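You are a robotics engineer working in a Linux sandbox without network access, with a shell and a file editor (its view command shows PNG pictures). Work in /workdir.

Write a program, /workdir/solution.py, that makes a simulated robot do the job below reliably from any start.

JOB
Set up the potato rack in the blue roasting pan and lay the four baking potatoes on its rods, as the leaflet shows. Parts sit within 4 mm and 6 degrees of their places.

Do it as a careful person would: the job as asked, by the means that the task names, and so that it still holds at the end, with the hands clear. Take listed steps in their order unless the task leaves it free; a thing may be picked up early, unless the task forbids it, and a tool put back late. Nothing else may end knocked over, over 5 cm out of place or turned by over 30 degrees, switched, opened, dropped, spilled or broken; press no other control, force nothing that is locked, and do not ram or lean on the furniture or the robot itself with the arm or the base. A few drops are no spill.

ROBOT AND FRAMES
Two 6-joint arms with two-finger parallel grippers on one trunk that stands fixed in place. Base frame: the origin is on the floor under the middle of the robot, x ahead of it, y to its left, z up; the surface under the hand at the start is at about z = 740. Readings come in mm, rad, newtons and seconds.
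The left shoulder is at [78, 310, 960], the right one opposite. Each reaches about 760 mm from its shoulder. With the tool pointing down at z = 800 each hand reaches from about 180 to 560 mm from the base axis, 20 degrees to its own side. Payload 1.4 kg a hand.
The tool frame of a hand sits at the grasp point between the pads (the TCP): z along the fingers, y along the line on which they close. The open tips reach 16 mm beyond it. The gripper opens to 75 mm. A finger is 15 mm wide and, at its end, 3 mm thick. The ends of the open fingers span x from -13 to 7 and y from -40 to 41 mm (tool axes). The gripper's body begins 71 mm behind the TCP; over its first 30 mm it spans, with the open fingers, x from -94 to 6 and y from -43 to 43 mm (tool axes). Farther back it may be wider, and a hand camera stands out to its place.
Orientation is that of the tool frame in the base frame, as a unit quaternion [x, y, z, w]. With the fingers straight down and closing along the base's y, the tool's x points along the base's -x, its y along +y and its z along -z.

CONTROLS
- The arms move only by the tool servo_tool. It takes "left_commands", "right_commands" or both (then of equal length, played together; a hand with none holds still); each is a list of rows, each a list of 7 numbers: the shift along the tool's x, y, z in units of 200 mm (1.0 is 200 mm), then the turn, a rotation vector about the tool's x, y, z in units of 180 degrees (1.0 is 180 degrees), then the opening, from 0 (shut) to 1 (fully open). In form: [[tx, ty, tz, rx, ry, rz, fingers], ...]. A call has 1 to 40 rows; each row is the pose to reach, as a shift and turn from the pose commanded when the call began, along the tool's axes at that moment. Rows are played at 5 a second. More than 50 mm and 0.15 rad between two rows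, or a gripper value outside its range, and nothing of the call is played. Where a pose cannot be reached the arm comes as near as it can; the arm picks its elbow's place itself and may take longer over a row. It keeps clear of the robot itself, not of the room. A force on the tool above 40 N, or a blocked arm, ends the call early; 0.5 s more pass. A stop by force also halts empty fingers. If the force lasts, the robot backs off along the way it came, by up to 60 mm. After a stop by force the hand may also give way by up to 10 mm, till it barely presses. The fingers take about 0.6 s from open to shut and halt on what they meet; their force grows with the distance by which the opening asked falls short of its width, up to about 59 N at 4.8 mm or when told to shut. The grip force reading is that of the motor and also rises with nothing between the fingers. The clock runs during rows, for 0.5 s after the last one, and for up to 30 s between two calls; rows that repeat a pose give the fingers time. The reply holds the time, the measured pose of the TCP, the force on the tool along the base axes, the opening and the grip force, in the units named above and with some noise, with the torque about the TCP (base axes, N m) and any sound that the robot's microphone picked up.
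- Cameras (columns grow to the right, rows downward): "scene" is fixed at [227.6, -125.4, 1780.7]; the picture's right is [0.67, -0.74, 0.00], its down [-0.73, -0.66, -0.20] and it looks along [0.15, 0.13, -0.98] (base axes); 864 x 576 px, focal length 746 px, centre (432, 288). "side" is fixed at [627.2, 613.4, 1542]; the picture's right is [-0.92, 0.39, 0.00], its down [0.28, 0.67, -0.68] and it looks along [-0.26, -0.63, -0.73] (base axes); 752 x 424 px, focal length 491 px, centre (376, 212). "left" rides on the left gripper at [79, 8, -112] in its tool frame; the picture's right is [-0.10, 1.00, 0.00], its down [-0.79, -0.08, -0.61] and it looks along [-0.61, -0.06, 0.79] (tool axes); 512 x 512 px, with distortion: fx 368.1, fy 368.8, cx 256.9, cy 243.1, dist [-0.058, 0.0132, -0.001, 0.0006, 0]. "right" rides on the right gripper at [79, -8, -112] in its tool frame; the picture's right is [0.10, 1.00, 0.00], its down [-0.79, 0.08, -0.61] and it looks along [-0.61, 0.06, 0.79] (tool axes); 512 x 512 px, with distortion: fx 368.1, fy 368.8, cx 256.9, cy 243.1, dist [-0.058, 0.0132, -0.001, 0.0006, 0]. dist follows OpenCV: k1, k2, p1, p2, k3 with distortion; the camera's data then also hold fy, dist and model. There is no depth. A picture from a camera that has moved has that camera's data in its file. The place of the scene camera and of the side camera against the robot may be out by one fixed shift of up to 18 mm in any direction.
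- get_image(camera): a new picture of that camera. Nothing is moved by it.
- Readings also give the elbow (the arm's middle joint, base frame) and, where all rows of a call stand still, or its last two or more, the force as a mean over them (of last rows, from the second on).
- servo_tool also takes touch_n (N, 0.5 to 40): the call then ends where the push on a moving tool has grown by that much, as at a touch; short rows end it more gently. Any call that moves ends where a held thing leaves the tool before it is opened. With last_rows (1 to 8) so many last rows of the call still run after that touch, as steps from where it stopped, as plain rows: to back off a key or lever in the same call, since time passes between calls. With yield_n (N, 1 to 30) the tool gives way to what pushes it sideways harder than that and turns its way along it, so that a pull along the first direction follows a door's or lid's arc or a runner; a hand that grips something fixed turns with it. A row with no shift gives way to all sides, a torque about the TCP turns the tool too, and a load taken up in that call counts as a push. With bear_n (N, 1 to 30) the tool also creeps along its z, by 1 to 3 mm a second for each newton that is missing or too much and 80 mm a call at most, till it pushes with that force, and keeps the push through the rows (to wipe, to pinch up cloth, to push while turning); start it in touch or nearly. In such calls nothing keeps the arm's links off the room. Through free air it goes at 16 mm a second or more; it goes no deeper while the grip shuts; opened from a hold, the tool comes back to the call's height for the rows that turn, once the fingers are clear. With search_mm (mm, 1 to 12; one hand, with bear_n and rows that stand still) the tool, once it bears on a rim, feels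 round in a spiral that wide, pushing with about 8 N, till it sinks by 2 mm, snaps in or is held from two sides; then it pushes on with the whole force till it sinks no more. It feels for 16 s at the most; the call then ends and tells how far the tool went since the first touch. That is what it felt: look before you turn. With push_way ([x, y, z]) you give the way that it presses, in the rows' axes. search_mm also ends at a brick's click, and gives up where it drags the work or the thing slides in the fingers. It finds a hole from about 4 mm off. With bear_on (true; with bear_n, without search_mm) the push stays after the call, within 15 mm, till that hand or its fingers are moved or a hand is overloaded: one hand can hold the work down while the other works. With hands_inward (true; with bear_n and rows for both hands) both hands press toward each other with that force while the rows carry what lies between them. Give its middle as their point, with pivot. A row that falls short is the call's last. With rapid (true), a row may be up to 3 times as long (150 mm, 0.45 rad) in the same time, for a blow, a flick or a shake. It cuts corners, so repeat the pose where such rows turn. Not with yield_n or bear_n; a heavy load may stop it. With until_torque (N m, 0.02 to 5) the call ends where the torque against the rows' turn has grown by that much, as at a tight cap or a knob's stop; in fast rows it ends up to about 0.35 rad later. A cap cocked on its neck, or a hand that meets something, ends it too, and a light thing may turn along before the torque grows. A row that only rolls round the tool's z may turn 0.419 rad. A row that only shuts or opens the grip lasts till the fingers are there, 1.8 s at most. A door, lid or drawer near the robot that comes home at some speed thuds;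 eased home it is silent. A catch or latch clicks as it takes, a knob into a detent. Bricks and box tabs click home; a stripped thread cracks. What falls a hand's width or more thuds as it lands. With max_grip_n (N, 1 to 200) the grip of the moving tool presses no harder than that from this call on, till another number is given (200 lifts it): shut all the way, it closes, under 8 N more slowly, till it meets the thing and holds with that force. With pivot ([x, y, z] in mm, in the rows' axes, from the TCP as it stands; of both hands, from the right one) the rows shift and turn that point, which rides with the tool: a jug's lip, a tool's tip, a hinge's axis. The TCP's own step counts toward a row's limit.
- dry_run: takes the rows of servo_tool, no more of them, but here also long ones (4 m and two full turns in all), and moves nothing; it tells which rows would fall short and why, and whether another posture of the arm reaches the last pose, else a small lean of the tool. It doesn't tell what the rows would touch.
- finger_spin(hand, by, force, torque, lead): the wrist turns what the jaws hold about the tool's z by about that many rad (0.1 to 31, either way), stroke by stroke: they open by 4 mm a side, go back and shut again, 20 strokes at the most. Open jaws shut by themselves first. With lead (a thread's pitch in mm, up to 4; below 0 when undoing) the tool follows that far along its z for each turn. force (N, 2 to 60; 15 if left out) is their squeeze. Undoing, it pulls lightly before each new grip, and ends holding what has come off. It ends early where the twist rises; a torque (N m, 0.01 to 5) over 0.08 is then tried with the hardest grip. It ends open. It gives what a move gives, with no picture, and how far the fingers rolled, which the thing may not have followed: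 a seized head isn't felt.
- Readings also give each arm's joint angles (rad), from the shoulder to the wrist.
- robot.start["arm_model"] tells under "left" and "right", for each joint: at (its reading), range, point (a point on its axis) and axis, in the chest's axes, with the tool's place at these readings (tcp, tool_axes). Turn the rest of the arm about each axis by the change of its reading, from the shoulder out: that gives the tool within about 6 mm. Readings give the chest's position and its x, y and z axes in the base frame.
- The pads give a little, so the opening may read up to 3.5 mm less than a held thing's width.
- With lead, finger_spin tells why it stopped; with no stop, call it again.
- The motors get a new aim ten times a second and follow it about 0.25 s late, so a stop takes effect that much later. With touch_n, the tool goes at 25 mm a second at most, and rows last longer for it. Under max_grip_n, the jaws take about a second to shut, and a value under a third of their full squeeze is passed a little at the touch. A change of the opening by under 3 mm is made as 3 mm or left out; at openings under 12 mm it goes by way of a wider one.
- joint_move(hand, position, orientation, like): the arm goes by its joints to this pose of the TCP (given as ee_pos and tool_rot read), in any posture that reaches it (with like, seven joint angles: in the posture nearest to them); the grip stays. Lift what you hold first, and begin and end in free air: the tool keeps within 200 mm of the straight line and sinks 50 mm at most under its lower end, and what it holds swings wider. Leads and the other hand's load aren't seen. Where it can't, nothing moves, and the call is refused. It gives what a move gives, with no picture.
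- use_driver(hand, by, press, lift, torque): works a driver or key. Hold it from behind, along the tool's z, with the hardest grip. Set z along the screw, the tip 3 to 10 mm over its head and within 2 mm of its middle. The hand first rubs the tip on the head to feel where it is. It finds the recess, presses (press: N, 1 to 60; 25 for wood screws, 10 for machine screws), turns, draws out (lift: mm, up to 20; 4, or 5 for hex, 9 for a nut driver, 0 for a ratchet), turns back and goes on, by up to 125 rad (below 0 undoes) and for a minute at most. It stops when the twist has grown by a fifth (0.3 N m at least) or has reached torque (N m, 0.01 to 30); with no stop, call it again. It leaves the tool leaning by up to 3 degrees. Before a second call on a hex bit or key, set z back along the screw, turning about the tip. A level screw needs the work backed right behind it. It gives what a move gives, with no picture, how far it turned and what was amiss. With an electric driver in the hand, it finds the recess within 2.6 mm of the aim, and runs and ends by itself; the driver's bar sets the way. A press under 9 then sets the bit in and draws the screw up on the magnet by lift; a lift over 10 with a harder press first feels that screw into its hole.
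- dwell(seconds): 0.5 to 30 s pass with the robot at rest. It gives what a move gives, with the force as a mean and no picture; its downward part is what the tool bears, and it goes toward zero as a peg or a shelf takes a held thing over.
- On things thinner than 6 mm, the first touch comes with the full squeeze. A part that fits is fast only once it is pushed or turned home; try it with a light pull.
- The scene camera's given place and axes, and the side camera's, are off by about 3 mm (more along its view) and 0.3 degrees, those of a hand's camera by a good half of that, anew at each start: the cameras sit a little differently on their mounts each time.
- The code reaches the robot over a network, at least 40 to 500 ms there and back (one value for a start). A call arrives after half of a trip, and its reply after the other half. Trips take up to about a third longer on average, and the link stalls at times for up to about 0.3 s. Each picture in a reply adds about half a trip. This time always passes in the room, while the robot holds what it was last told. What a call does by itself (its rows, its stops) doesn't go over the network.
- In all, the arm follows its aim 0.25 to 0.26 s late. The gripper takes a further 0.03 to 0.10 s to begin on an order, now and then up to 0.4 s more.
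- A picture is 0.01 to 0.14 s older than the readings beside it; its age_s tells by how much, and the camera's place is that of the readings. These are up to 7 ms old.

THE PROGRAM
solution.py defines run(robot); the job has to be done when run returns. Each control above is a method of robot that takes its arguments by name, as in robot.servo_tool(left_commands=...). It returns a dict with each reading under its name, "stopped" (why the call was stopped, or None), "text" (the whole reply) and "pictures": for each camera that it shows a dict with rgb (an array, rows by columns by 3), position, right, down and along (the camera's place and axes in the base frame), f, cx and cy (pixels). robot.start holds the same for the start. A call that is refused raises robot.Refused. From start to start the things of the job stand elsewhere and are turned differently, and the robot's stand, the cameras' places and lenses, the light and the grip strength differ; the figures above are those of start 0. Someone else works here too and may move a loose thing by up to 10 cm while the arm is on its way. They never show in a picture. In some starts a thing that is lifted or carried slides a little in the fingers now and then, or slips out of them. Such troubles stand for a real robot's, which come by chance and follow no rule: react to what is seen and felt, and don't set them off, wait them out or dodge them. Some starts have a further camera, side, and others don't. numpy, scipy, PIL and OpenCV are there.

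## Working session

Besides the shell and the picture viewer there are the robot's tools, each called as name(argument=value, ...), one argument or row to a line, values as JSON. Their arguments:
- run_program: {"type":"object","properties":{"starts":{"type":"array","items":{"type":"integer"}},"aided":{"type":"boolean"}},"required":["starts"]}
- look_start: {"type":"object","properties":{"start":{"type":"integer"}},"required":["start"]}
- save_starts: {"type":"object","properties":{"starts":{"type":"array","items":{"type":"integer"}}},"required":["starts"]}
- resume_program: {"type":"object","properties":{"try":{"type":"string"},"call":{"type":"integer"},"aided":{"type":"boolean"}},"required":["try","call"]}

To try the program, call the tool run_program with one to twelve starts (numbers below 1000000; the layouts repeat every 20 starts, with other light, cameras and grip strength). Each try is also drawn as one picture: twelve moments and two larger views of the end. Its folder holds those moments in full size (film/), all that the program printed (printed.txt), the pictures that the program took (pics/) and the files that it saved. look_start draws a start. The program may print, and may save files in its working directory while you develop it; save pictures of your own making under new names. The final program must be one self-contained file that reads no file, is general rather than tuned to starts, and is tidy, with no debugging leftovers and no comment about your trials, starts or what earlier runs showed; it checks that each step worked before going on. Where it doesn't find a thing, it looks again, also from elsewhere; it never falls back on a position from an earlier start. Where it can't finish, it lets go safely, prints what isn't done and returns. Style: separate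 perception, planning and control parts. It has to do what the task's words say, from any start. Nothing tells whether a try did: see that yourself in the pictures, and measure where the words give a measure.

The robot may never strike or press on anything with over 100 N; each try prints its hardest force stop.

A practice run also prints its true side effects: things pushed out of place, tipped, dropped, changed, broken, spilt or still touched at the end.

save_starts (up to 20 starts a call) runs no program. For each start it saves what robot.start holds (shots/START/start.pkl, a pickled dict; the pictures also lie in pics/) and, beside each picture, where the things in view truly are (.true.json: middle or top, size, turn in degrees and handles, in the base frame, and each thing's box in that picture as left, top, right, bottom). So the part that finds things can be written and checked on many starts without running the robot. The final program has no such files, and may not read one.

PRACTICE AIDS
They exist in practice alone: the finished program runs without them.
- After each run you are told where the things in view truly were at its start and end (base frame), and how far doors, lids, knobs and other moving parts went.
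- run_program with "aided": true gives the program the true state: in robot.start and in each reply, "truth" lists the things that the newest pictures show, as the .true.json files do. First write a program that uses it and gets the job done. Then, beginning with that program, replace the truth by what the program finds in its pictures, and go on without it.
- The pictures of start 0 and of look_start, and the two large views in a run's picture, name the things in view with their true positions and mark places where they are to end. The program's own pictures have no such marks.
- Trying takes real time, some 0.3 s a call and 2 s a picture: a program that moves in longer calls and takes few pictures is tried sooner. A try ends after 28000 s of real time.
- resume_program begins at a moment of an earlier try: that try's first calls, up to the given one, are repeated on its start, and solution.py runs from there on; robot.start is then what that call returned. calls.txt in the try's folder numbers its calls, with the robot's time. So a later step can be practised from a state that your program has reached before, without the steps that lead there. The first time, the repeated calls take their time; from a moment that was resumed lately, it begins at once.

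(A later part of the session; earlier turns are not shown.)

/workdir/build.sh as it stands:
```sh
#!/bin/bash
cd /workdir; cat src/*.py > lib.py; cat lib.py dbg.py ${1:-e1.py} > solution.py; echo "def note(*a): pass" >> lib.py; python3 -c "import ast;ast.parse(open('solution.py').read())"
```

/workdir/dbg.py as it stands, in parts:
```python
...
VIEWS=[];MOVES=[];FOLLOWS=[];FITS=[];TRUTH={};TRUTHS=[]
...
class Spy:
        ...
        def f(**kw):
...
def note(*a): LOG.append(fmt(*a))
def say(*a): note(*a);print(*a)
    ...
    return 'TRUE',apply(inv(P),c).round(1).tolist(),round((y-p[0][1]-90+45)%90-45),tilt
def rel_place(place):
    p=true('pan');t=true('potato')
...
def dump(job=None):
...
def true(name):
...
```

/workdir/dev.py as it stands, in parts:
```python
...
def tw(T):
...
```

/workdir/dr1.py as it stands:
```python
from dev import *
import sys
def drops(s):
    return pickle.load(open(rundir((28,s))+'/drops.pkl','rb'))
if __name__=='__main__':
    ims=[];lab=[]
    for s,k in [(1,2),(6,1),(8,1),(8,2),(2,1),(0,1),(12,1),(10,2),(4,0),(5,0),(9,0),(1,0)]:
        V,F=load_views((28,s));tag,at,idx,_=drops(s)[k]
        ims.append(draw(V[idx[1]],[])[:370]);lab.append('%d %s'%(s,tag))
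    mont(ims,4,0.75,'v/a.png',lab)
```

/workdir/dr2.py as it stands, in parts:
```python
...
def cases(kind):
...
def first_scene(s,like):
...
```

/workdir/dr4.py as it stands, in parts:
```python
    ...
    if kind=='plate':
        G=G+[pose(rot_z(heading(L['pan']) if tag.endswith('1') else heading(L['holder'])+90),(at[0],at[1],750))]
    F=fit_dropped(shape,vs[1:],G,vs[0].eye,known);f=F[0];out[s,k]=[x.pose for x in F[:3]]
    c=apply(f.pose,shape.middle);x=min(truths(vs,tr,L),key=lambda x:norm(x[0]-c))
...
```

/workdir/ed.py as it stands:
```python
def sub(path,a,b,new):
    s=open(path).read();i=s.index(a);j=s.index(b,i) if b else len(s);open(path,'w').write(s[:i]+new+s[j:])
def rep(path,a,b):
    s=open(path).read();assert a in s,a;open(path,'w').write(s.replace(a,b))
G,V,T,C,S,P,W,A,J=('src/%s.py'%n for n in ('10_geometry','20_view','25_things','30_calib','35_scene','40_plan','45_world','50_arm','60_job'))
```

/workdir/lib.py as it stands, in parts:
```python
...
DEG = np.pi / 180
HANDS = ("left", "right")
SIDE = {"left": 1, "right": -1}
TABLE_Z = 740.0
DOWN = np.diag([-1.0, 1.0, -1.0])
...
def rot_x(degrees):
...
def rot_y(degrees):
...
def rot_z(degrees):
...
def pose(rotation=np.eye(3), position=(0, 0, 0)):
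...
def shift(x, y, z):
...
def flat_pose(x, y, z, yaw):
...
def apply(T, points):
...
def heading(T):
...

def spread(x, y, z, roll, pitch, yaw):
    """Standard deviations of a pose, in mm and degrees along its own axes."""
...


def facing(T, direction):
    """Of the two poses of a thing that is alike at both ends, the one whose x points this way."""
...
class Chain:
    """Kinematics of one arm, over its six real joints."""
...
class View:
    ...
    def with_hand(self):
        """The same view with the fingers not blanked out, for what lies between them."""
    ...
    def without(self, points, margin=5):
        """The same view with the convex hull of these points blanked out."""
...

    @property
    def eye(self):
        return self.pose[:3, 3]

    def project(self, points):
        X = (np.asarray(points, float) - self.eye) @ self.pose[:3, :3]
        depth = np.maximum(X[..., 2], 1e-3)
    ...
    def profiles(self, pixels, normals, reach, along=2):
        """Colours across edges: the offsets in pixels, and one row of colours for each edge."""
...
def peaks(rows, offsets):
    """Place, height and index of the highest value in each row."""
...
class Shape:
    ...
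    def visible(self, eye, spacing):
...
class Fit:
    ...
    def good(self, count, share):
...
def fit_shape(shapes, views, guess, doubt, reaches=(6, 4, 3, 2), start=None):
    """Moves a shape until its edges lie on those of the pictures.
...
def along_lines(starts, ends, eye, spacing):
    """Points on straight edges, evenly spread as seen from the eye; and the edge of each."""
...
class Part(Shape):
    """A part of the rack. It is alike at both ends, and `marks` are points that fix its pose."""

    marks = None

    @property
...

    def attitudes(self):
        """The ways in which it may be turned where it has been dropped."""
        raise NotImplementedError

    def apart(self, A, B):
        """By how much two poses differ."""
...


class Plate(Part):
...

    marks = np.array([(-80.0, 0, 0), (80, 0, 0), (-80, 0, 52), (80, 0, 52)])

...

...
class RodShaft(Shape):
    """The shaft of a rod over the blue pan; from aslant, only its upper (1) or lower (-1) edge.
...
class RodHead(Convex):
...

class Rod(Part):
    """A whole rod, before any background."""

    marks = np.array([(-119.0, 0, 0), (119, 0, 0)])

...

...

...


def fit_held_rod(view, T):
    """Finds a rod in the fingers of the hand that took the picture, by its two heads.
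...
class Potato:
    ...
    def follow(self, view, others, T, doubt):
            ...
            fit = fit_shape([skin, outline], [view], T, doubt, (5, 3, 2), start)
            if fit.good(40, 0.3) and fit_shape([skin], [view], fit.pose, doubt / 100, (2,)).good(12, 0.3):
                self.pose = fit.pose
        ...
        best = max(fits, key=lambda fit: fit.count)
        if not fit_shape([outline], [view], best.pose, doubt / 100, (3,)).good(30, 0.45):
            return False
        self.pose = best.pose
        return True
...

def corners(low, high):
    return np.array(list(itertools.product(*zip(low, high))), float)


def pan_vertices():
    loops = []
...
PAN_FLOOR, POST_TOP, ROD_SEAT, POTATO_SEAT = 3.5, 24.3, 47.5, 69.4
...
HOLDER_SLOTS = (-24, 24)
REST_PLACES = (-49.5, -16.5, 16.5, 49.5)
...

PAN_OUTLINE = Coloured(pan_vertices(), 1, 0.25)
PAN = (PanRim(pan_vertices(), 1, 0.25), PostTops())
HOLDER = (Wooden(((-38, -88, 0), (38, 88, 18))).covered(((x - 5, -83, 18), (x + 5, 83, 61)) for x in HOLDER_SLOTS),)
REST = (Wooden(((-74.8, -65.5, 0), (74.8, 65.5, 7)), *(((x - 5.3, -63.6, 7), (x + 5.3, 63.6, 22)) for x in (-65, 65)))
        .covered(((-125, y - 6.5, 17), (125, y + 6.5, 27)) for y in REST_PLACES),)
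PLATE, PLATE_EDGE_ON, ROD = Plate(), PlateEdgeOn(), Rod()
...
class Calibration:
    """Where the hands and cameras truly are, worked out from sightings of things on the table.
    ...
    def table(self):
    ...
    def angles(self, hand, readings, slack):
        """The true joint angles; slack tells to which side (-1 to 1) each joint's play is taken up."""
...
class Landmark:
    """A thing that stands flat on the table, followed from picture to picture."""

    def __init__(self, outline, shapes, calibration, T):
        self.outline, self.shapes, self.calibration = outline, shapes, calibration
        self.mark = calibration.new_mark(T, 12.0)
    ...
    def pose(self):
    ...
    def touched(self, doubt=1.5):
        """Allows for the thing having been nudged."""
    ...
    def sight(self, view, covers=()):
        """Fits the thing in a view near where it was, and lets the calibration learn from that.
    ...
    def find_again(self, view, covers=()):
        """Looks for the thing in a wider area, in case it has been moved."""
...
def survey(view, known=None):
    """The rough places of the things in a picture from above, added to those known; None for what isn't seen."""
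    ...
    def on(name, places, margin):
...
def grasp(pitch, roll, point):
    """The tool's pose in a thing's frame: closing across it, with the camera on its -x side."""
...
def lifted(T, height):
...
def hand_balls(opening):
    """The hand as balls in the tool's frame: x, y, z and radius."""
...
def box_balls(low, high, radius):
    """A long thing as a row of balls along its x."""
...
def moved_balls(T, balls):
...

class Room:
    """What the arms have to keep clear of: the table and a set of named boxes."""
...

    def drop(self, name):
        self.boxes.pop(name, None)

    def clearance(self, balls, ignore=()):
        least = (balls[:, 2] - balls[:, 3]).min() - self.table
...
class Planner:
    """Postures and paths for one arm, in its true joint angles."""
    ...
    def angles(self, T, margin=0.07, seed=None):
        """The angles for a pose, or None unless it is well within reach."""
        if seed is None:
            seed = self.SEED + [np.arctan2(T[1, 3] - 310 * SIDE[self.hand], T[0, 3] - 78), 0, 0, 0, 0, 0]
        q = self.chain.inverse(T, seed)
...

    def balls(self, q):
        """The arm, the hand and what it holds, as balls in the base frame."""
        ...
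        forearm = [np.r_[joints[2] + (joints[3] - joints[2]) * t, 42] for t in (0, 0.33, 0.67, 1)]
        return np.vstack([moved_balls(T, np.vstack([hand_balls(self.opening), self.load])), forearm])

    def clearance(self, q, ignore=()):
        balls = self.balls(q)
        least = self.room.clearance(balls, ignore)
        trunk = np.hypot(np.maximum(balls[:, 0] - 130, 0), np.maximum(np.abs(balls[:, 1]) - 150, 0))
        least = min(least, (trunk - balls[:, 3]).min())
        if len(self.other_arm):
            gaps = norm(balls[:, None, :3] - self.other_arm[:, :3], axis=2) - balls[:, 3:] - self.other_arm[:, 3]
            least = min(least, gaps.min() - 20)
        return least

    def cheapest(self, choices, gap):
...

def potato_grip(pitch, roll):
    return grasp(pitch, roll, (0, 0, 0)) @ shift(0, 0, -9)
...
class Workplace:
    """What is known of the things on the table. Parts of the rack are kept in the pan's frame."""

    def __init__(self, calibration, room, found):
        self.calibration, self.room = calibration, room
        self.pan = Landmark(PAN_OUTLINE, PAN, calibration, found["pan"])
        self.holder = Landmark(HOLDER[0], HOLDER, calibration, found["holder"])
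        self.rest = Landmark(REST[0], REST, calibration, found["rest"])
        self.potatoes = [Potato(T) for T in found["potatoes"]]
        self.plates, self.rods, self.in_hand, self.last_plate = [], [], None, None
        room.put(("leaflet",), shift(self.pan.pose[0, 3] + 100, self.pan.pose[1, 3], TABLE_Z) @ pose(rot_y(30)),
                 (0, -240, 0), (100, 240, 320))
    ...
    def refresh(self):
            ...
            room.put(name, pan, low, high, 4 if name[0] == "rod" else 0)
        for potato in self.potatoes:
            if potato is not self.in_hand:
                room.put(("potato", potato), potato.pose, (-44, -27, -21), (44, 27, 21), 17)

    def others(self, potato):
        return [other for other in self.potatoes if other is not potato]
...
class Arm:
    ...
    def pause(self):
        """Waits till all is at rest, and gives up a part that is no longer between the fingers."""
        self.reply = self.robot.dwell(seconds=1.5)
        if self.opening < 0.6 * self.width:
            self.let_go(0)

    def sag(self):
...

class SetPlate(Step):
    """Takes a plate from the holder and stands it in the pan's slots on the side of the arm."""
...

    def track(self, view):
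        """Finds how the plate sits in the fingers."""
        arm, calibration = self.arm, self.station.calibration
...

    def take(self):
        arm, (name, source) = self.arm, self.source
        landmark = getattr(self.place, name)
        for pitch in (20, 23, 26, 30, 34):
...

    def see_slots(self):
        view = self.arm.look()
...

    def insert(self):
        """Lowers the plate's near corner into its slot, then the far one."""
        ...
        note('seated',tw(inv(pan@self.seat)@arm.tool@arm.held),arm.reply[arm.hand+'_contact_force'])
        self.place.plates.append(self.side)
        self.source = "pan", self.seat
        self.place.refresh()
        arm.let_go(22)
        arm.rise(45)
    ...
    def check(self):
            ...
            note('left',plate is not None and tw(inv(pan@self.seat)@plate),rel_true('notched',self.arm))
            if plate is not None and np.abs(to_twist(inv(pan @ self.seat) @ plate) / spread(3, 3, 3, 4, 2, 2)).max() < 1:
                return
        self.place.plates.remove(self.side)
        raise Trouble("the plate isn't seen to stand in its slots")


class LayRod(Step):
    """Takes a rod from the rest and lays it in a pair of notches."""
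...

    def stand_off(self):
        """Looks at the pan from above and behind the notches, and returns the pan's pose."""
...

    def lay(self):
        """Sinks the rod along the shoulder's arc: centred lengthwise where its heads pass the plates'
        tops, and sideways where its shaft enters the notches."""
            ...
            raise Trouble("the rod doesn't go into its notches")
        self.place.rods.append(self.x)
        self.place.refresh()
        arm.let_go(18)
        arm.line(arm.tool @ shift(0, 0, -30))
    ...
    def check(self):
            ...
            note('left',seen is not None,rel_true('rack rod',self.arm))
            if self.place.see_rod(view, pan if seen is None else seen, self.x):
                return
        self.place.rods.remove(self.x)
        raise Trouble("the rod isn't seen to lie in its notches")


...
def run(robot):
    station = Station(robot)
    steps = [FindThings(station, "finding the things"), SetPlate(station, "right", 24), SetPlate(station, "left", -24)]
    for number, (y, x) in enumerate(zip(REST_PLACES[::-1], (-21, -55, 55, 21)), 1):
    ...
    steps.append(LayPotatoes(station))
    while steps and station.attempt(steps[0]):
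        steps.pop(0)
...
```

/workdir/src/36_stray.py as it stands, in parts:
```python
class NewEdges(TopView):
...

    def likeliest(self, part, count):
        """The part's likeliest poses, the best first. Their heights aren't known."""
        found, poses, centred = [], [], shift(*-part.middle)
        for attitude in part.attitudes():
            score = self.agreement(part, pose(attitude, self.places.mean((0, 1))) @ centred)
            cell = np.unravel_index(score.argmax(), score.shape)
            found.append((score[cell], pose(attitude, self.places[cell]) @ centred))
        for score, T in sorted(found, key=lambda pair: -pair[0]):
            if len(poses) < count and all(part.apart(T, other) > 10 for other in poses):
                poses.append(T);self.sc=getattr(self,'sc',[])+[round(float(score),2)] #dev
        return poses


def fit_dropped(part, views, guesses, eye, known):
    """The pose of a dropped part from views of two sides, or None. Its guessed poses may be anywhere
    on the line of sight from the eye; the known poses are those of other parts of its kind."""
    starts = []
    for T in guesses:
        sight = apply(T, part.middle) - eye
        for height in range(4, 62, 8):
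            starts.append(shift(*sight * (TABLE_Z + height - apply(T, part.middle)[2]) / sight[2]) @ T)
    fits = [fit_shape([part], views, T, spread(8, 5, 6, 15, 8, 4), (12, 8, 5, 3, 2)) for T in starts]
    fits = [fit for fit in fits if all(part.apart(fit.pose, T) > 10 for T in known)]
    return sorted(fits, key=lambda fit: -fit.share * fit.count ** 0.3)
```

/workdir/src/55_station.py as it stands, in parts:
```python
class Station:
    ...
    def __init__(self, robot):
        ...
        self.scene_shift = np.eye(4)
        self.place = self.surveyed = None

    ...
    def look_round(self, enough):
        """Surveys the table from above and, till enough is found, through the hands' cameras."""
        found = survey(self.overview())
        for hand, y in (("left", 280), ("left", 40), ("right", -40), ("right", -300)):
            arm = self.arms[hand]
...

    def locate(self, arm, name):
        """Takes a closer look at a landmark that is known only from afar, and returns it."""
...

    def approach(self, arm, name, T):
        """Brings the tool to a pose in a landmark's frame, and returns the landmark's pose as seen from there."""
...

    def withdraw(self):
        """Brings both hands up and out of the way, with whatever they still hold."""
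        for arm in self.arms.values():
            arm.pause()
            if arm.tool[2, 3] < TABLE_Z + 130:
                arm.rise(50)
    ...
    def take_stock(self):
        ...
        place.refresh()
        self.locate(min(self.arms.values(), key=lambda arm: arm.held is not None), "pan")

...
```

```bash
cd /workdir && python3 - <<'E'
from ed import *
sub(T,'class Rod(Part):','def fit_held_rod','''class RodGleam(Shape):
    """The bright line along a rod's shaft, which shows before any background."""

    def edges(self, eye, spacing):
        return along_lines(np.array([[-110.0, 0, 2.5]]), np.array([[110.0, 0, 2.5]]), eye, 1.5 * spacing)[:2]

    def match(self, view, pixels, normals, reach):
        offsets, colours = view.profiles(pixels, normals, reach + 6)
        ridge = -gaussian_filter1d(np.log(colours.mean(2) + 20), 4.0, axis=1, order=2)
        found, height, _ = peaks(ridge * (np.abs(offsets) <= reach), offsets)
        return found, height > 0.002


class Rod(Part):
    """A whole rod."""

    marks = np.array([(-119.0, 0, 0), (119, 0, 0)])
    vertices = corners((-122, -7, -7), (122, 7, 7))
    features = (RodGleam(), RodHead(-1), RodHead(1))

    def attitudes(self):
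        return [rot_z(yaw) @ rot_y(pitch) for yaw in np.arange(0, 180, 1.5) for pitch in (0, 11, -11)]

    def edges(self, eye, spacing):
        return map(np.vstack, zip(*(piece.visible(eye, spacing) for piece in (RodShaft(0), *self.features[1:]))))


''')
s=open(T).read()
a=s.index('def corners(');b=s.index('def pan_vertices')
open(T,'w').write(s[:a]+s[b:])
rep(G,'''def spread(''','''def corners(low, high):
    return np.array(list(itertools.product(*zip(low, high))), float)


def spread(''')
rep(T,'''    def attitudes(self):
        return [rot_z(yaw) @ rot_x(roll)''','''    @property
    def features(self):
        return (self,)

    def attitudes(self):
        return [rot_z(yaw) @ rot_x(roll)''')
sub('src/36_stray.py','    fits = [fit_shape',None,'''    doubt, slides, fits = spread(8, 5, 6, part.ROLL, 8, 4), np.outer(np.arange(-22, 22.1, 0.5), [1, 0, 0]), []
    for T in starts:
        T = fit_shape(part.features, views, T, doubt, (12, 8, 5)).pose
        scores = sum(shape.scores(view, T, slides) for shape in part.features for view in views)
        fits.append(fit_shape(part.features, views, T @ shift(*slides[scores.argmax()]), doubt, (5, 4, 3, 2)))
    fits = [fit for fit in fits if all(part.apart(fit.pose, T) > 10 for T in known)]
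    return sorted(fits, key=lambda fit: -fit.share * fit.count ** 0.3)
''')
rep(T,'''    marks = np.array([(-119.0''','''    ROLL = 0.1
    marks = np.array([(-119.0''')
rep(T,'''    marks = np.array([(-80.0''','''    ROLL = 15
    marks = np.array([(-80.0''')
rep('dr4.py',"(at[0],at[1],750))]","(at[0],at[1],750))]\n    else: G=G+[L['rest']@shift(0,REST_PLACES[-1],22)]")
E
./build.sh e4.py;(OMP_NUM_THREADS=1 timeout 570 python3 dr4.py rod > o1.txt 2>&1 &); OMP_NUM_THREADS=1 timeout 570 python3 dr4.py plate | cut -d'|' -f2 ; cat o1.txt
```

```text
 368 0.86 next [(240, 0.57)] err [ 1.  -1.8 -2.1] 0 tilt 9 9 5
 345 0.77 next [(138, 0.93)] err [ 0.7  0.3 -1.1] 1 tilt 4 0 4
 377 0.82 next [(304, 0.65)] err [ 1.   0.2 -1.2] 0 tilt 3 0 3
 390 0.9 next [(254, 0.54)] err [-1.3  1.  -1.1] 0 tilt 116 116 4
 259 0.68 next [(192, 0.5)] err [ 0.1 -0.3 -1.9] -1 tilt 17 18 4
 367 0.84 next [(337, 0.69)] err [-0.7  2.4 -5.5] 0 tilt 6 5 4
 301 0.67 next [(225, 0.51)] err [-58.9  -6.4  40. ] -1 tilt 8 0 5
 346 0.72 next [(317, 0.68)] err [ 0.9  1.8 -1.2] 0 tilt 6 8 6
 383 0.68 next [(283, 0.55)] err [-6.1  2.6 -2. ] 0 tilt 1 8 5
 415 0.71 next [(293, 0.63)] err [ -6.9   0.4 -10.7] 0 tilt 1 8 6
 280 0.6 next [(288, 0.59)] err [ 0.4 -1.3 -2.5] -1 tilt 11 8 3
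 363 0.78 next [(340, 0.57)] err [ 0.4  0.7 -3.8] 1 tilt 4 0 3
 385 0.6 next [(278, 0.53)] err [-1.7 -0.4  1.6] 1 tilt 76 78 5
 321 0.66 next [(235, 0.51)] err [-2.9  0.9 -0.8] -1 tilt 7 0 5
 358 0.79 next [(313, 0.57)] err [1.3 0.7 3.4] 0 tilt 1 8 4
 416 0.79 next [(292, 0.68)] err [ 4.2 -0.4 -2.5] 0 tilt 72 77 4
 510 0.8 next [(330, 0.71)] err [ 1.6  0.1 -2.4] 0 tilt 89 90 4
 422 0.86 next [(258, 0.55)] err [-0.6 -1.2 -1.3] 0 tilt 5 5 4
 269 0.64 next [(257, 0.63)] err [ 20.6   6.5 -41.2] 1 tilt 17 0 3
 324 0.7 next [(313, 0.71)] err [-3.3 -0.6  5.9] -1 tilt 5 0 4
 388 0.79 next [(385, 0.64)] err [ 2.  -0.5 -4.4] 0 tilt 5 5 4
 418 0.92 next [(282, 0.64)] err [-0.5  1.4 -2.6] -1 tilt 1 0 4
 327 0.94 next [(357, 0.77)] err [-0.1  2.6 -1.7] 0 tilt 1 0 3
0 0 rod0 | 95 0.95 next [(76, 0.76)] err [ 1.3 -3.  -1.6] 1 tilt 2 27 7
1 0 rod2 | 86 0.81 next [(99, 0.77)] err [ -3.3 -24.    6.1] -1 tilt 9 11 4
2 0 rod2 | 100 0.79 next [(98, 0.76)] err [-1.1 -1.2 -0.9] 0 tilt 7 11 5
3 0 rod0 | 93 0.95 next [(91, 0.94)] err [-3.5 -1.7 -3.7] 0 tilt 0 9 5
4 0 rod1 | 103 0.84 next [(94, 0.73)] err [-1.8 -1.  -4.7] 0 tilt 1 153 5
5 0 rod1 | 92 0.89 next [(61, 0.59)] err [-0.7  0.4 -4.6] 0 tilt 11 25 6
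6 0 rod2 | 108 0.9 next [(93, 0.78)] err [-0.3 -0.3 -1.1] 0 tilt 7 11 9
7 0 rod2 | 98 0.89 next [(87, 0.78)] err [-0.  -0.4 -0.6] 0 tilt 7 11 3
8 0 rod1 | 86 0.84 next [(70, 0.73)] err [ 0.6 -0.6 -2.3] 1 tilt 12 12 5
9 0 rod0 | 89 0.92 next [(72, 0.73)] err [-1.5 -1.8 -3.3] 0 tilt 2 38 5
10 0 rod1 | 96 0.73 next [(73, 0.58)] err [ 0.5  2.7 -5.6] 0 tilt 9 8 6
12 0 rod0 | 97 0.92 next [(86, 0.83)] err [-2.7 -2.8 -4.4] 0 tilt 0 9 4
```

```bash
cd /workdir && cat > dr5.py <<'E'
from dev import *
from dr2 import cases,first_scene
for kind in ('plate','rod'):
  for s,k,tag,at,vs,tr,known,L in cases(kind):
    if kind=='plate' and (s,k) not in [(1,2),(6,1),(8,1),(8,2),(2,1),(0,1),(12,1)]: continue
    if kind=='rod' and s not in (1,4,5,9,10): continue
    a=survey(first_scene(s,vs[0]));b=survey(vs[0])
    print(s,tag,[None if b[n] is None else tw(inv(a[n])@facing(b[n],a[n][:3,0]))[[0,1,5]].round(1).tolist() for n in ('pan','holder','rest')],len(b['potatoes']))
E
python3 dr5.py
```

```text
0 plate left 1 [[0.0, -0.2, -0.0], [-0.0, -0.0, -0.1], [-0.0, -0.2, 0.0]] 4
1 plate right second [[0.1, -0.0, -0.0], [-0.2, 0.0, -0.0], [0.0, -0.0, -0.0]] 4
2 plate right 1 [[0.0, 0.1, -0.0], [-1.4, -0.0, 0.0], [0.1, 0.0, 0.1]] 4
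6 plate right 0 [[-0.1, -0.1, -0.0], None, [-0.4, -0.1, 0.0]] 4
8 plate left 0 [[-0.1, -0.0, 0.0], None, [0.1, -0.1, -0.0]] 4
8 plate right second [[0.1, -0.0, 0.1], None, [0.1, -0.1, -0.0]] 4
12 plate right 0 [[0.0, 0.0, -0.0], [-0.1, -0.1, -0.0], [-0.0, -0.3, 0.1]] 4
1 rod2 [[0.0, -0.0, -0.1], [0.0, 0.0, -0.0], [0.0, -0.1, -0.0]] 4
4 rod1 [[0.1, 0.4, -0.1], [-0.0, 0.0, -0.0], [-0.3, -0.1, 0.1]] 4
5 rod1 [[-0.0, 0.2, -0.1], [0.0, -0.0, -0.0], [0.0, -0.1, -0.1]] 4
9 rod0 [[0.0, -0.0, -0.0], [0.0, -0.0, 0.1], [-0.0, 0.0, 0.0]] 4
10 rod1 [[-0.0, 0.1, -0.1], [-0.0, -0.0, 0.0], [0.0, -0.3, 0.1]] 4
```

```bash
cd /workdir && cp -r src src_028 && python3 - <<'E'
from ed import *
X='src/36_stray.py';ST='src/55_station.py'
sub(X,'    def likeliest',None,'''    def likeliest(self, part, count):
        """The part's likeliest poses as (agreement, pose), the best first. Their heights aren't known."""
        found, best, centred = [], [], shift(*-part.middle)
        for attitude in part.attitudes():
            score = self.agreement(part, pose(attitude, self.places.mean((0, 1))) @ centred)
            cell = np.unravel_index(score.argmax(), score.shape)
            found.append((score[cell], pose(attitude, self.places[cell]) @ centred))
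        for score, T in sorted(found, key=lambda pair: -pair[0]):
            if len(best) < count and all(part.apart(T, other) > 10 for _, other in best):
                best.append((score, T))
        return best


def fit_loose(part, views, guesses, eye, known):
    """The pose of a loose part in views from several sides, or None. Each guess is tried at all heights
    on its line of sight from the eye. The known poses are those of the other parts of its kind."""
    doubt, slides, fits = spread(8, 5, 6, part.ROLL, 8, 4), np.outer(np.arange(-22, 22.1, 0.5), [1, 0, 0]), []
    for guess, height in itertools.product(guesses, range(4, 62, 8)):
        middle = apply(guess, part.middle)
        T = shift(*(middle - eye) * (TABLE_Z + height - middle[2]) / (middle - eye)[2]) @ guess
        T = fit_shape(part.features, views, T, doubt, (12, 8, 5)).pose
        scores = sum(shape.scores(view, T, slides) for shape in part.features for view in views)
        fit = fit_shape(part.features, views, T @ shift(*slides[scores.argmax()]), doubt, (5, 4, 3, 2))
        if fit.good(60, 0.55) and all(part.apart(fit.pose, other) > 10 for other in known):
            fits.append(fit)
    note('loose fits',sorted([(f.count,round(f.share,2)) for f in fits],key=lambda f:-f[0]*f[1]**2)[:4])
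    return max(fits, key=lambda fit: fit.count * fit.share ** 2).pose if fits else None
''')
rep(T,"np.array([[-110.0, 0, 2.5]]), np.array([[110.0, 0, 2.5]])","np.array([[-110.0, 0, 0]]), np.array([[110.0, 0, 0]])")
rep(T,'''    """A part of the rack. It is alike at both ends, and `marks` are points that fix its pose."""

    marks = None
''','''    """A part of the rack. It is alike at both ends.

    `marks` are points that fix its pose, `features` the shapes by which it is fitted where it lies loose.
    """

    marks = vertices = features = None
''')
rep(T,'''            if fit.good(40, 0.3) and fit_shape([skin]''','''            if fit.good(40, 0.3) and fit_shape([skin]''')
rep(T,'''        if not fit_shape([outline], [view], best.pose, doubt / 100, (3,)).good(30, 0.45):
            return False
''','''        if not best.good(45, 0.25) and not fit_shape([outline], [view], best.pose, doubt / 100, (3,)).good(30, 0.45):
            return False
''')
rep(T,'''PAN_OUTLINE =''','''PAN_BOXES = [((-85, -135, 0), (85, 135, PAN_FLOOR))] + [
    (np.minimum(flip * near, flip * far), np.maximum(flip * near, flip * far))
    for flip in np.array([(1, 1, 1), (1, -1, 1), (-1, 1, 1), (-1, -1, 1)])
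    for near, far in (((80, 0, 0), (85, 135, 28)), ((0, 130, 0), (85, 135, 28)), ((66, 99, 0), (85, 121, POST_TOP)))]
PAN_OUTLINE =''')
# ---- planning
rep(P,'''    def drop(self, name):
        self.boxes.pop(name, None)

''','''    def put_part(self, name, part, T):
        self.put(name, T, part.vertices.min(0), part.vertices.max(0))

''')
rep(P,'''def potato_grip(''','''def plan_grip(planner, room, poses, grips, opening):
    """Of a loose part's poses and the grips on it, the first pair that is in reach and has room; or None."""
    for strain, grip, T in itertools.product((0.3, 0.8), grips, poses):
        tool = T @ grip
        if (tool[2, 2] < -0.6 and room.clearance(moved_balls(tool, hand_balls(opening))) > -1
                and planner.strain(tool) < strain and planner.strain(tool @ shift(0, 0, -50)) < 1):
            return T, grip
    return None


def plan_meeting(giver, taker, held, grip):
    """A plate's pose in the air at which the hand that holds it can pass it to the other; or None."""
    best = (np.inf, None)
    turns = itertools.product(range(0, 360, 30), (-75, -55, -35, 35, 55, 75), (0, -25, 25))
    for (yaw, roll, pitch), x in itertools.product(turns, (400, 470)):
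        T = pose(rot_z(yaw) @ rot_x(roll) @ rot_y(pitch), (x, 0, TABLE_Z + 190)) @ shift(*-PLATE.middle)
        given = giver.angles(T @ inv(held), 0.15)
        taken = None if given is None else taker.angles(T @ grip, 0.15)
        if taken is None or taker.angles(T @ grip @ shift(0, 0, -50)) is None:
            continue
        cost = 3 * (giver.strain(T @ inv(held)) + taker.strain(T @ grip)) + abs(given[5]) + abs(taken[5])
        if cost < best[0] and gap_between(giver.balls(given, loaded=False), taker.balls(taken)) > 12:
            best = (cost, T)
    return best[1]


def potato_grip(''')
rep(P,'''class Room:''','''def gap_between(balls, others):
    return (norm(balls[:, None, :3] - others[:, :3], axis=2) - balls[:, 3:] - others[:, 3]).min(initial=np.inf)


class Room:''')
rep(P,'''        least = min(least, (trunk - balls[:, 3]).min())
        if len(self.other_arm):
            gaps = norm(balls[:, None, :3] - self.other_arm[:, :3], axis=2) - balls[:, 3:] - self.other_arm[:, 3]
            least = min(least, gaps.min() - 20)
        return least
''','''        return min(least, (trunk - balls[:, 3]).min(), gap_between(balls, self.other_arm) - 20)
''')
rep(P,'''    def balls(self, q):''','''    def balls(self, q, loaded=True):''')
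rep(P,'''np.vstack([hand_balls(self.opening), self.load])), forearm])''','''np.vstack([hand_balls(self.opening)] + [self.load] * loaded)), forearm])''')
rep(P,'''    def clearance(self, q, ignore=()):
        balls = self.balls(q)
        least = self.room.clearance(balls, ignore)''','''    def clearance(self, q):
        balls = self.balls(q)
        least = self.room.clearance(balls)''')
# ---- world
rep(W,'''    """What is known of the things on the table. Parts of the rack are kept in the pan's frame."""''',
'''    """What is known of the things on the table.

    A part of the rack is `stored` (its pose on the holder or the rest), `loose` (its pose where it
    was seen last), in a hand, or `fitted` (the key to its seat in the pan).
    """''')
rep(W,'''        self.plates, self.rods, self.in_hand, self.last_plate = [], [], None, None
''','''        self.plates, self.rods, self.loose, self.in_hand, self.last_plate = [], [], [], None, None
        self.fitted, self.store = {PLATE: self.plates, ROD: self.rods}, {PLATE: self.holder, ROD: self.rest}
        self.stored = {PLATE: [flat_pose(x, 0, 6, 90) for x in HOLDER_SLOTS[::-1]],
                       ROD: [shift(0, y, 22) for y in REST_PLACES[::-1]]}
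''')
rep(W,'''    @property
    def laid(self):''','''    @property
    def due(self):
        """The kind of part that is being fitted."""
        return PLATE if len(self.plates) < 2 else ROD

    def accounted_for(self, part):
        """The poses of the parts of one kind that are stored or fitted."""
        seats = map(plate_seat if part is PLATE else rod_seat, self.fitted[part])
        return [self.store[part].pose @ T for T in self.stored[part]] + [self.pan.pose @ T for T in seats]

    def lose(self, T):
        """Notes that a part has come down somewhere below this pose."""
        self.loose.append(lifted(T, TABLE_Z + 25 - apply(T, self.due.middle)[2]))

    @property
    def laid(self):''')
rep(W,'''        for potato in self.potatoes:
            if potato is not self.in_hand:''','''        for k, T in enumerate(self.loose):
            room.put_part(("loose", k), self.due, T)
        for potato in self.potatoes:
            if potato is not self.in_hand:''')
rep(W,'''    def others(self, potato):''','''    def solids(self):
        """A finer room for the fingers, in which the pan is hollow and the stores bear only what is stored."""
        room = Room()
        room.table = self.room.table
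        room.boxes = {name: box for name, box in self.room.boxes.items()
                      if name[0] not in ("pan", "holder", "rest", "loose")}
        for landmark, boxes in ((self.pan, PAN_BOXES), (self.holder, HOLDER[0].boxes), (self.rest, REST[0].boxes)):
            for k, box in enumerate(boxes):
                room.put((landmark, k), landmark.pose, *box)
        for part, poses in self.stored.items():
            for k, T in enumerate(poses):
                room.put_part((part, k), part, self.store[part].pose @ T)
        return room

    def beside_rack(self, view):
        for box in self.rack().values():
            view = view.without(apply(self.pan.pose, corners(*box)), 1)
        return view

    def others(self, potato):''')
# ---- arm
rep(A,'''        """Waits till all is at rest, and gives up a part that is no longer between the fingers."""
        self.reply = self.robot.dwell(seconds=1.5)
        if self.opening < 0.6 * self.width:
            self.let_go(0)
''','''        """Waits till all is at rest, and frees the fingers of what they aren't known to hold.

        If what they held has left them, returns the pose at which it should be.
        """
        self.reply = self.robot.dwell(seconds=1.5)
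        if self.opening < 0.6 * self.width:
            lost = self.tool @ self.held
            self.let_go(0)
            return lost
        if self.held is None and self.opening > self.plan.opening + 2.5:
            self.fingers(min(self.opening + 14, 75))
        return None
''')
# ---- station
rep(ST,"self.place = self.surveyed = None","self.place = self.surveyed = self.first_overview = None")
rep(ST,'''        found = survey(self.overview())
        for hand, y''','''        overview = self.overview()
        found = survey(overview)
        if self.place is None:
            self.first_overview = overview
        for hand, y''')
sub(ST,'    def approach(','    def withdraw(','''    def approach(self, arm, landmark, T):
        """Brings the tool to a pose in a landmark's frame, and returns the landmark's pose as seen from there."""
        self.locate(arm, landmark)
        arm.travel(landmark.pose @ T)
        seen = landmark.sight(arm.look())
        if seen is None and not self.place.loose:
            raise Trouble("the %s isn't where it was" % landmark.name)
        return landmark.pose if seen is None else seen

    def find_loose(self, last):
        """Looks for a loose part near where it was last, from above and then from three sides; None if in vain."""
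        place, part, overview = self.place, self.place.due, self.overview()
        likely = NewEdges(place.beside_rack(overview), self.first_overview, last[:3, 3], 250).likeliest(part, 6)
        note('likely',[(round(float(s),2),T[:3,3].round().tolist()) for s,T in likely[:3]],last[:3,3])
        for T in [T for score, T in likely[:1] if score > 0.25] + [last]:
            middle = apply(T, part.middle)
            arm = self.arms["left" if middle[1] > 0 else "right"]
            arm.fingers(0)
            views = [self.look_at(arm, middle, -SIDE[arm.hand] * yaw, 0, 310, 15, 35) for yaw in (0, 50, 100)]
            self.park(arm)
            found = fit_loose(part, views, [T for _, T in likely] + [last], overview.eye, place.accounted_for(part))
            if found is not None:
                note('found loose',views[0].index,tw(inv(place.pan.pose)@found@shift(*part.middle)),rel_near('notched' if part is PLATE else 'rack rod',apply(found,part.middle)))
                return found
        return None

''')
sub(ST,'    def locate(','    def approach(','''    def locate(self, arm, landmark):
        """Takes a closer look at a landmark that is known only from afar."""
        if landmark.vague:
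            self.park(arm.other)
            view = self.look_at(arm, landmark.pose[:3, 3], heading(landmark.pose), 5, 340, 9)
            if landmark.sight(view) is None and landmark.find_again(view) is None:
                raise Trouble("the %s isn't to be seen" % landmark.name)
            self.place.refresh()

''')
rep(ST,'''key=lambda arm: arm.held is not None), "pan")''','''key=lambda arm: arm.held is not None), place.pan)''')
rep(ST,'''            arm.pause()
            if arm.tool[2, 3]''','''            lost = arm.pause()
            if lost is not None and self.place.in_hand is None:
                self.place.lose(lost)
            if arm.tool[2, 3]''')
rep(S,'''    def __init__(self, outline, shapes, calibration, T):
        self.outline, self.shapes, self.calibration = outline, shapes, calibration''','''    def __init__(self, name, outline, shapes, calibration, T):
        self.name, self.outline, self.shapes, self.calibration = name, outline, shapes, calibration''')
rep(W,'Landmark(PAN_OUTLINE','Landmark("pan", PAN_OUTLINE');rep(W,'Landmark(HOLDER[0]','Landmark("holder", HOLDER[0]');rep(W,'Landmark(REST[0]','Landmark("rest", REST[0]')
# ---- job
sub(J,'class SetPlate(Step):','    def track(self, view):\n        """Finds how the plate','''class FitPart(Step):
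    """Takes a part from its store, or from where it lies loose, and puts it in its seat in the pan."""

    PATIENCE = 6
    PART = LOAD = OPENING = NEAR_ENOUGH = None

    def __init__(self, station, name, hand, key, seat):
        super().__init__(station, name)
        self.arm, self.key, self.seat = station.arms[hand], key, seat

    def run(self):
        arm, place, fitted = self.arm, self.place, self.place.fitted[self.PART]
        self.station.park(arm.other)
        if self.key not in fitted and arm.held is None:
            found = self.find_loose() if arm.other.held is None else []
            for k in found:
                if self.PART.apart(place.loose[k], place.pan.pose @ self.seat) < self.NEAR_ENOUGH:
                    place.loose.pop(k)
                    fitted.append(self.key)
                    return
            self.fetch(found)
        if self.key not in fitted:
            self.put()
        if not self.check():
            fitted.remove(self.key)
            place.loose.append(place.pan.pose @ self.seat)
            raise Trouble("the %s isn't seen to be in its seat" % self.LOAD.name)

    def find_loose(self):
        """Looks for the loose parts, and returns the numbers of those that it finds."""
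        place, found = self.place, []
        for k, last in enumerate(place.loose):
            T = self.station.find_loose(last)
            if T is not None:
                place.loose[k] = T
                found.append(k)
        place.refresh()
        return found

    def pick_up(self, arm, found, turns, grips, opening, load):
        """Picks up one of the loose parts, if that arm's fingers can get at it with one of these grips."""
        for k in found:
            way = plan_grip(arm.plan, self.place.solids(), [self.place.loose[k] @ pose(R) for R in turns], grips, opening)
            note('grip plan',arm.hand,way and tw(way[1]@inv(pose(DOWN))))
            if way is not None:
                T, grip = way
                arm.fingers(opening)
                arm.travel(T @ grip @ shift(0, 0, -50))
                arm.line(T @ grip @ shift(0, 0, -9))
                arm.settle(np.eye(4), T @ grip @ shift(0, 0, -9), spread(2, 1.2, 2, 2, 2, 2))
                arm.line(T @ grip @ shift(0, 0, 1), 4, False)
                arm.take(inv(grip), load)
                self.lift(arm, k)
                return True
        return False

    def take_stored(self, grip, above, tolerance):
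        arm, place, store = self.arm, self.place, self.place.store[self.PART]
        if not place.stored[self.PART]:
            raise Trouble("no %s is to be found that the fingers can get at" % self.LOAD.name)
        source = facing(place.stored[self.PART][0], (0.5, -SIDE[arm.hand], 0))
        arm.fingers(self.OPENING)
        source = self.station.approach(arm, store, lifted(source @ grip, above)) @ source
        arm.line(source @ grip)
        arm.settle(inv(grip), source, tolerance)
        store.touched()
        place.stored[self.PART].pop(0)
        place.loose.append(source)
        arm.take(inv(grip), self.LOAD)
        self.lift(arm, -1)

    def lift(self, arm, k):
        self.place.loose.pop(k)
        self.place.refresh()
        arm.rise(50)

    def seated(self):
        self.place.fitted[self.PART].append(self.key)
        self.place.refresh()

    def fetch(self, found):
        raise NotImplementedError

    def put(self):
        raise NotImplementedError

    def check(self):
        raise NotImplementedError


class SetPlate(FitPart):
    """Stands a plate in the pan's slots on the side of the arm.

    A plate that has fallen over is pinched across its width by the other hand, and passed on.
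    """

    PART, OPENING, NEAR_ENOUGH = PLATE, 30, 12
    GRIP = (-38, 0, 36)
    LOAD = Load("plate", 4.4, 200, 0.45, box_balls((-80, 0, 0), (80, 0, 52), 3))
    NEAR_CORNER, FAR_CORNER = shift(-76, 0, 0), shift(76, 0, 0)
    PINCHES = [pose(rot_x(face), (x, 0, 26)) @ grasp(pitch, roll, (0, 0, 0)) @ shift(0, 0, -back)
               for back, roll, pitch, x, face in itertools.product(
                   (10, 14, 15.5), (0, 10, -10, 20, -20), (0, 12), (38, -38, 68, -68), (90, -90))]

    def __init__(self, station, hand):
        super().__init__(station, "the %s plate" % hand, hand, SIDE[hand], plate_seat(SIDE[hand]))
        self.side = SIDE[hand]

    def run(self):
        super().run()
        self.arm.fingers(0)

    def grips(self, *poses):
        """The grips on a plate's top with which the arm comes to its seat, and to these poses, with ease."""
        poses += (self.place.pan.pose @ self.seat,)
        pitches = [pitch for pitch in (20, 23, 26, 30)
                   if all(self.arm.plan.strain(lifted(T @ grasp(pitch, 0, self.GRIP), 45)) == 0 for T in poses)]
        return [shift(0, 0, up) @ grasp(pitch, 0, self.GRIP) for up in (0, 8, 14) for pitch in pitches + [34]]

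    def fetch(self, found):
        arm, ends = self.arm, (rot_z(0), rot_z(180))
        if arm.other.held is not None:
            self.take_over()
        elif self.pick_up(arm, found, ends, self.grips(), self.OPENING, self.LOAD):
            pass
        elif self.pick_up(arm.other, found, ends[:1], self.PINCHES, 64, self.LOAD._replace(width=52)):
            self.take_over()
        else:
            source = self.place.holder.pose @ flat_pose(-24 * self.side, 0, 6, -90 * self.side)
            self.take_stored(self.grips(source)[0], 55, spread(2, 1, 2, 1, 1, 0.7))
        self.track(arm.look())

    def take_over(self):
        """Takes the plate by its top from the other hand, at the end that is away from that hand's fingers."""
        arm, giver, grip = self.arm, self.arm.other, self.grips()[0]
        giver.hold(giver.held @ pose(rot_z(0 if inv(giver.held)[0, 3] > 0 else 180)))
        arm.fingers(44)
        T = plan_meeting(giver.plan, arm.plan, giver.held, grip)
        if T is None:
            raise Trouble("the hands have no place to pass the plate")
        giver.travel(T @ inv(giver.held))
        T = giver.tool @ giver.held
        arm.travel(T @ grip @ shift(0, 0, -60))
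        fit = fit_shape([PLATE], [giver.look(), arm.look().with_hand()], T, spread(3, 3, 3, 10, 4, 4), (16, 10, 6, 4, 3, 2))
        note('meeting',len(VIEWS),T[:3,3],giver.angles/DEG,arm.angles/DEG,fit.count,round(fit.share,2),tw(inv(T)@fit.pose))
        T = fit.pose if fit.good(100, 0.55) else T
        arm.line(T @ grip @ shift(0, 0, -35))
        arm.line(T @ grip)
        arm.settle(inv(grip), T, spread(2, 1.5, 2, 2, 2, 2))
        arm.take(inv(grip), self.LOAD)
        arm.origin = giver.origin @ giver.held @ grip
        giver.let_go(66)
        giver.line(giver.tool @ shift(0, 0, -50))
        self.station.park(giver)

''')
sub(J,'    def take(self):\n        arm, (name, source)','    def see_slots','')
rep(J,'''    def insert(self):''','''    def put(self):''')
rep(J,'''        self.place.plates.append(self.side)
        self.source = "pan", self.seat
        self.place.refresh()
''','''        self.seated()
''')
rep(J,'''max() < 1:
                return
        self.place.plates.remove(self.side)
        raise Trouble("the plate isn't seen to stand in its slots")
''','''max() < 1:
                return True
        return False
''')
sub(J,'class LayRod(Step):','    def track(self, view):\n        """Finds how the rod','''class LayRod(FitPart):
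    """Lays a rod in a pair of notches."""

    PART, OPENING, NEAR_ENOUGH = ROD, 24, 7
    LOAD = Load("rod", 7.4, 200, 0.4, box_balls((-122, 0, -6), (122, 0, 6), 6))
    GRIPS = [grasp(30, 0, (x, 0, z)) for z in (4.3, 8, 11.5) for x in (-49, -42, -60)]

    def __init__(self, station, number, x):
        super().__init__(station, "rod %d" % number, "right", x, rod_seat(x))
        self.x = x

    def fetch(self, found):
        turns = [rot_z(yaw) @ rot_x(roll) for roll in (0, 12, -12, 25, -25) for yaw in (0, 180)]
        if not self.pick_up(self.arm, found, turns, self.GRIPS, 22, self.LOAD):
            self.take_stored(self.GRIPS[0], 50, spread(2, 1, 1.5, 2, 1, 1))
        self.track(self.arm.look())

''')
sub(J,'    def take(self):\n        arm = self.arm\n        arm.fingers(24)','    def stand_off','')
rep(J,'''    def lay(self):
        """Sinks the rod''','''    def put(self):
        """Sinks the rod''')
rep(J,'''        self.place.rods.append(self.x)
        self.place.refresh()
''','''        self.seated()
''')
rep(J,'''seen, self.x):
                return
        self.place.rods.remove(self.x)
        raise Trouble("the rod isn't seen to lie in its notches")
''','''seen, self.x):
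                return True
        return False
''')
sub(J,'    steps = [FindThings','    while steps','''    steps = [FindThings(station, "finding the things"), SetPlate(station, "right"), SetPlate(station, "left"),
             *(LayRod(station, number, x) for number, x in enumerate((-21, -55, 55, 21), 1)), LayPotatoes(station)]
''')
rep('dbg.py','def rel_place(','''def rel_near(name,at):
    p=true('pan');t=true(name)
    if not p or not t: return None
    P=flat_pose(*p[0][0][:2],740,p[0][1]+90);c,y,tilt=min(t,key=lambda x:norm(np.array(x[0])-at))
    return 'TRUE',apply(inv(P),c).round(1).tolist(),round(y-p[0][1]-90),tilt
def rel_place(''')
E
./build.sh && python3 -c "import lib" && cat > mt1.py <<'E'
from dev import *
import time
st=pickle.load(open('shots/0/start.pkl','rb'));cal=Calibration({h:Chain(st,h) for h in HANDS});room=Room()
PL={h:Planner(h,cal,room) for h in HANDS};print(PL['left'].chain.range/DEG)
for taker in HANDS:
    giver=PL['left' if taker=='right' else 'right'];giver.opening=52;PL[taker].opening=44
    for x in (38,-38,68):
      for face in (90,-90):
        g=pose(rot_x(face),(x,0,26))@grasp(0,0,(0,0,0))@shift(0,0,-14);held=inv(g)@pose(rot_z(0 if x>0 else 180));t=time.time()
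        grip=grasp(23,0,(-38,0,36));T=plan_meeting(giver,PL[taker],held,grip)
        print(taker,x,face,None if T is None else ((giver.angles(T@inv(held))/DEG).round(),(PL[taker].angles(T@grip)/DEG).round(),round(gap_between(giver.balls(giver.angles(T@inv(held))),PL[taker].balls(PL[taker].angles(T@grip))))),round(time.time()-t))
E
python3 mt1.py
```

```text
[[-148.  173.]
 [ -88.  118.]
 [   2.  175.]
 [ -88.   88.]
 [   2.  178.]
 [-118.  118.]]
left 38 90 (array([20., 28., 94., 10., 58., 40.]), array([ 26.,  17., 117.,  -6.,  64.,  25.]), 56) 2
left 38 -90 None 1
left -38 90 (array([ 29.,  43.,  61.,  77.,  55., -27.]), array([  36.,    3.,  135.,  -10.,   72., -104.]), 29) 1
left -38 -90 (array([  46.,   11.,  111.,   23.,   99., -102.]), array([ 19.,  26., 106.,  19.,  26.,   3.]), 29) 1
left 68 90 (array([18., 33., 85., 16., 57., 38.]), array([ 26.,  17., 117.,  -6.,  64.,  25.]), 79) 1
left 68 -90 None 1
right 38 90 None 1
right 38 -90 (array([20., 28., 94., 10., 58., 40.]), array([ 26.,  17., 117.,  -6.,  65.,  25.]), 56) 1
right -38 90 (array([  46.,   11.,  111.,   23.,   99., -102.]), array([ 19.,  26., 106.,  19.,  26.,   3.]), 29) 1
right -38 -90 (array([ 29.,  43.,  61.,  77.,  55., -27.]), array([  36.,    3.,  135.,  -10.,   72., -104.]), 29) 1
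right 68 90 None 1
right 68 -90 (array([18., 33., 85., 16., 57., 38.]), array([ 26.,  17., 117.,  -6.,  65.,  25.]), 79) 1
```

```bash
cd /workdir && python3 - <<'E'
from ed import *
rep(P,"seed = self.SEED + [np.arctan2(T[1, 3] - 310 * SIDE[self.hand], T[0, 3] - 78), 0, 0, 0, 0, 0]","seed = self.SEED + [np.arctan2(310 - T[1, 3] * SIDE[self.hand], T[0, 3] - 78), 0, 0, 0, 0, 0]")
rep(P,"range(0, 360, 30), (-75, -55, -35, 35, 55, 75), (0, -25, 25))","range(0, 360, 20), range(-90, 91, 20), (0, -25, 25))")
E
./build.sh; python3 mt1.py
```

```text
[[-148.  173.]
 [ -88.  118.]
 [   2.  175.]
 [ -88.   88.]
 [   2.  178.]
 [-118.  118.]]
left 38 90 (array([ 19.,  26., 126., -50.,  59.,  59.]), array([ 31.,  16., 111.,   6.,  77.,   2.]), 56) 3
left 38 -90 None 2
left -38 90 (array([ 34.,  38.,  65.,  72.,  71., -10.]), array([  28.,   10.,  144.,  -38.,   53., -107.]), 29) 3
left -38 -90 (array([ 37.,  20., 152., -71.,  77., -92.]), array([37., 20., 90., 46., 80.,  1.]), 29) 2
left 68 90 (array([ 15.,  26., 121., -45.,  56.,  58.]), array([ 31.,  16., 111.,   6.,  77.,   2.]), 79) 3
left 68 -90 None 2
right 38 90 None 2
right 38 -90 (array([ 19.,  26., 126., -50.,  59.,  59.]), array([ 31.,  16., 111.,   6.,  77.,   2.]), 56) 4
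right -38 90 (array([ 37.,  20., 152., -71.,  77., -92.]), array([37., 20., 90., 46., 80.,  1.]), 29) 2
right -38 -90 (array([ 34.,  38.,  65.,  73.,  71., -10.]), array([  28.,   10.,  144.,  -38.,   53., -107.]), 29) 2
right 68 90 None 3
right 68 -90 (array([ 15.,  26., 121., -45.,  56.,  58.]), array([ 31.,  16., 111.,   6.,  77.,   2.]), 79) 3
```

```bash
cd /workdir && python3 - <<'E'
from ed import *
rep(P,"cost = 3 * (giver.strain(T @ inv(held)) + taker.strain(T @ grip)) + abs(given[5]) + abs(taken[5])","cost = norm(np.array([given, taken])[:, 2:] - [1.6, 0.3, 1.57, 0])")
sub(J,"    PINCHES = [","    def __init__(self, station, hand):","\n")
rep(J,'''    def fetch(self, found):
        arm, ends''','''    def pinches(self):
        """The grips across a plate's width from which the other hand can pass it to this one."""
        places = [(38, self.side), (-38, 1), (-38, -1), (68, self.side), (-68, 1), (-68, -1)]
        ways = itertools.product((10, 14, 15.5), (0, 10, -10, 20, -20), (0, 12), places)
        return [pose(rot_x(90 * face), (x, 0, 26)) @ grasp(pitch, roll, (0, 0, 0)) @ shift(0, 0, -back)
                for back, roll, pitch, (x, face) in ways]

    def fetch(self, found):
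        arm, ends''')
rep(J,"ends[:1], self.PINCHES,","ends, self.pinches(),")
E
cat > e5.py <<'E'
import traceback
def slip(arm,rng,tilt,aside):
    T=arm.tool@arm.held
    if tilt or aside: arm.line(T@shift(0,aside,0)@pose(rot_x(tilt))@inv(arm.held),12,False)
    for g in ((arm.opening+8)/75,0): r=arm.robot.servo_tool(**{arm.hand+'_commands':[[0,0,0,0,0,0,g]]*4})
    arm.reply=r;say('INJECT drop',arm.hand,round(tilt),round(aside,1))
    raise Trouble('injected')
def run(robot):
    try:
        st=Station(Spy(robot));st.attempt(FindThings(st,'find'));rng=np.random.default_rng(int(abs(st.place.pan.pose[0,3])*100))
        steps=[SetPlate(st,'right'),SetPlate(st,'left'),LayRod(st,1,-21),LayRod(st,2,-55)]
        k=int(rng.random()<0.4);todo={steps[k]:'lift',steps[2+rng.integers(2)]:rng.choice(['lift','side','over'])}
        lift=FitPart.lift;so=LayRod.stand_off
        def lift_(s,arm,j):
            lift(s,arm,j);m=todo.get(s)
            if m=='lift' and isinstance(s,SetPlate):
                del todo[s];way=rng.choice([-1,1]) if k==0 else 1
                sgn=way*np.sign((arm.tool@arm.held)[0,1]);slip(arm,rng,-sgn*rng.uniform(10,18),sgn*rng.uniform(5,9))
            if m=='lift': del todo[s];slip(arm,rng,0,rng.normal(0,6))
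            if m=='side': del todo[s];arm.travel(shift(0,60,10)@arm.tool@pose(rot_z(rng.normal(0,15))));slip(arm,rng,0,0)
        def so_(s):
            r=so(s)
            if todo.get(s)=='over': del todo[s];slip(s.arm,rng,0,0)
            return r
        FitPart.lift=lift_;LayRod.stand_off=so_
        while steps and st.attempt(steps[0]): steps.pop(0)
        st.stand_down();say('left to do',len(steps))
    except Exception: say(traceback.format_exc())
    finally: dump()
E
./build.sh e5.py; python3 mt1.py | tail -6
```

```text
right 38 90 None 2
right 38 -90 (array([18., 33., 90., 10., 47., 33.]), array([ 32.,  14., 119.,  -7.,  80.,  30.]), 56) 2
right -38 90 (array([ 40.,   8., 118.,  14.,  83., -98.]), array([22., 30., 91., 45., 38.,  0.]), 29) 2
right -38 -90 (array([ 34.,  38.,  65.,  73.,  71., -10.]), array([  28.,   10.,  144.,  -38.,   53., -107.]), 29) 2
right 68 90 None 2
right 68 -90 (array([ 18.,  25., 102.,  -2.,  63.,  48.]), array([ 25.,  19., 111.,   3.,  59.,  12.]), 79) 2
```

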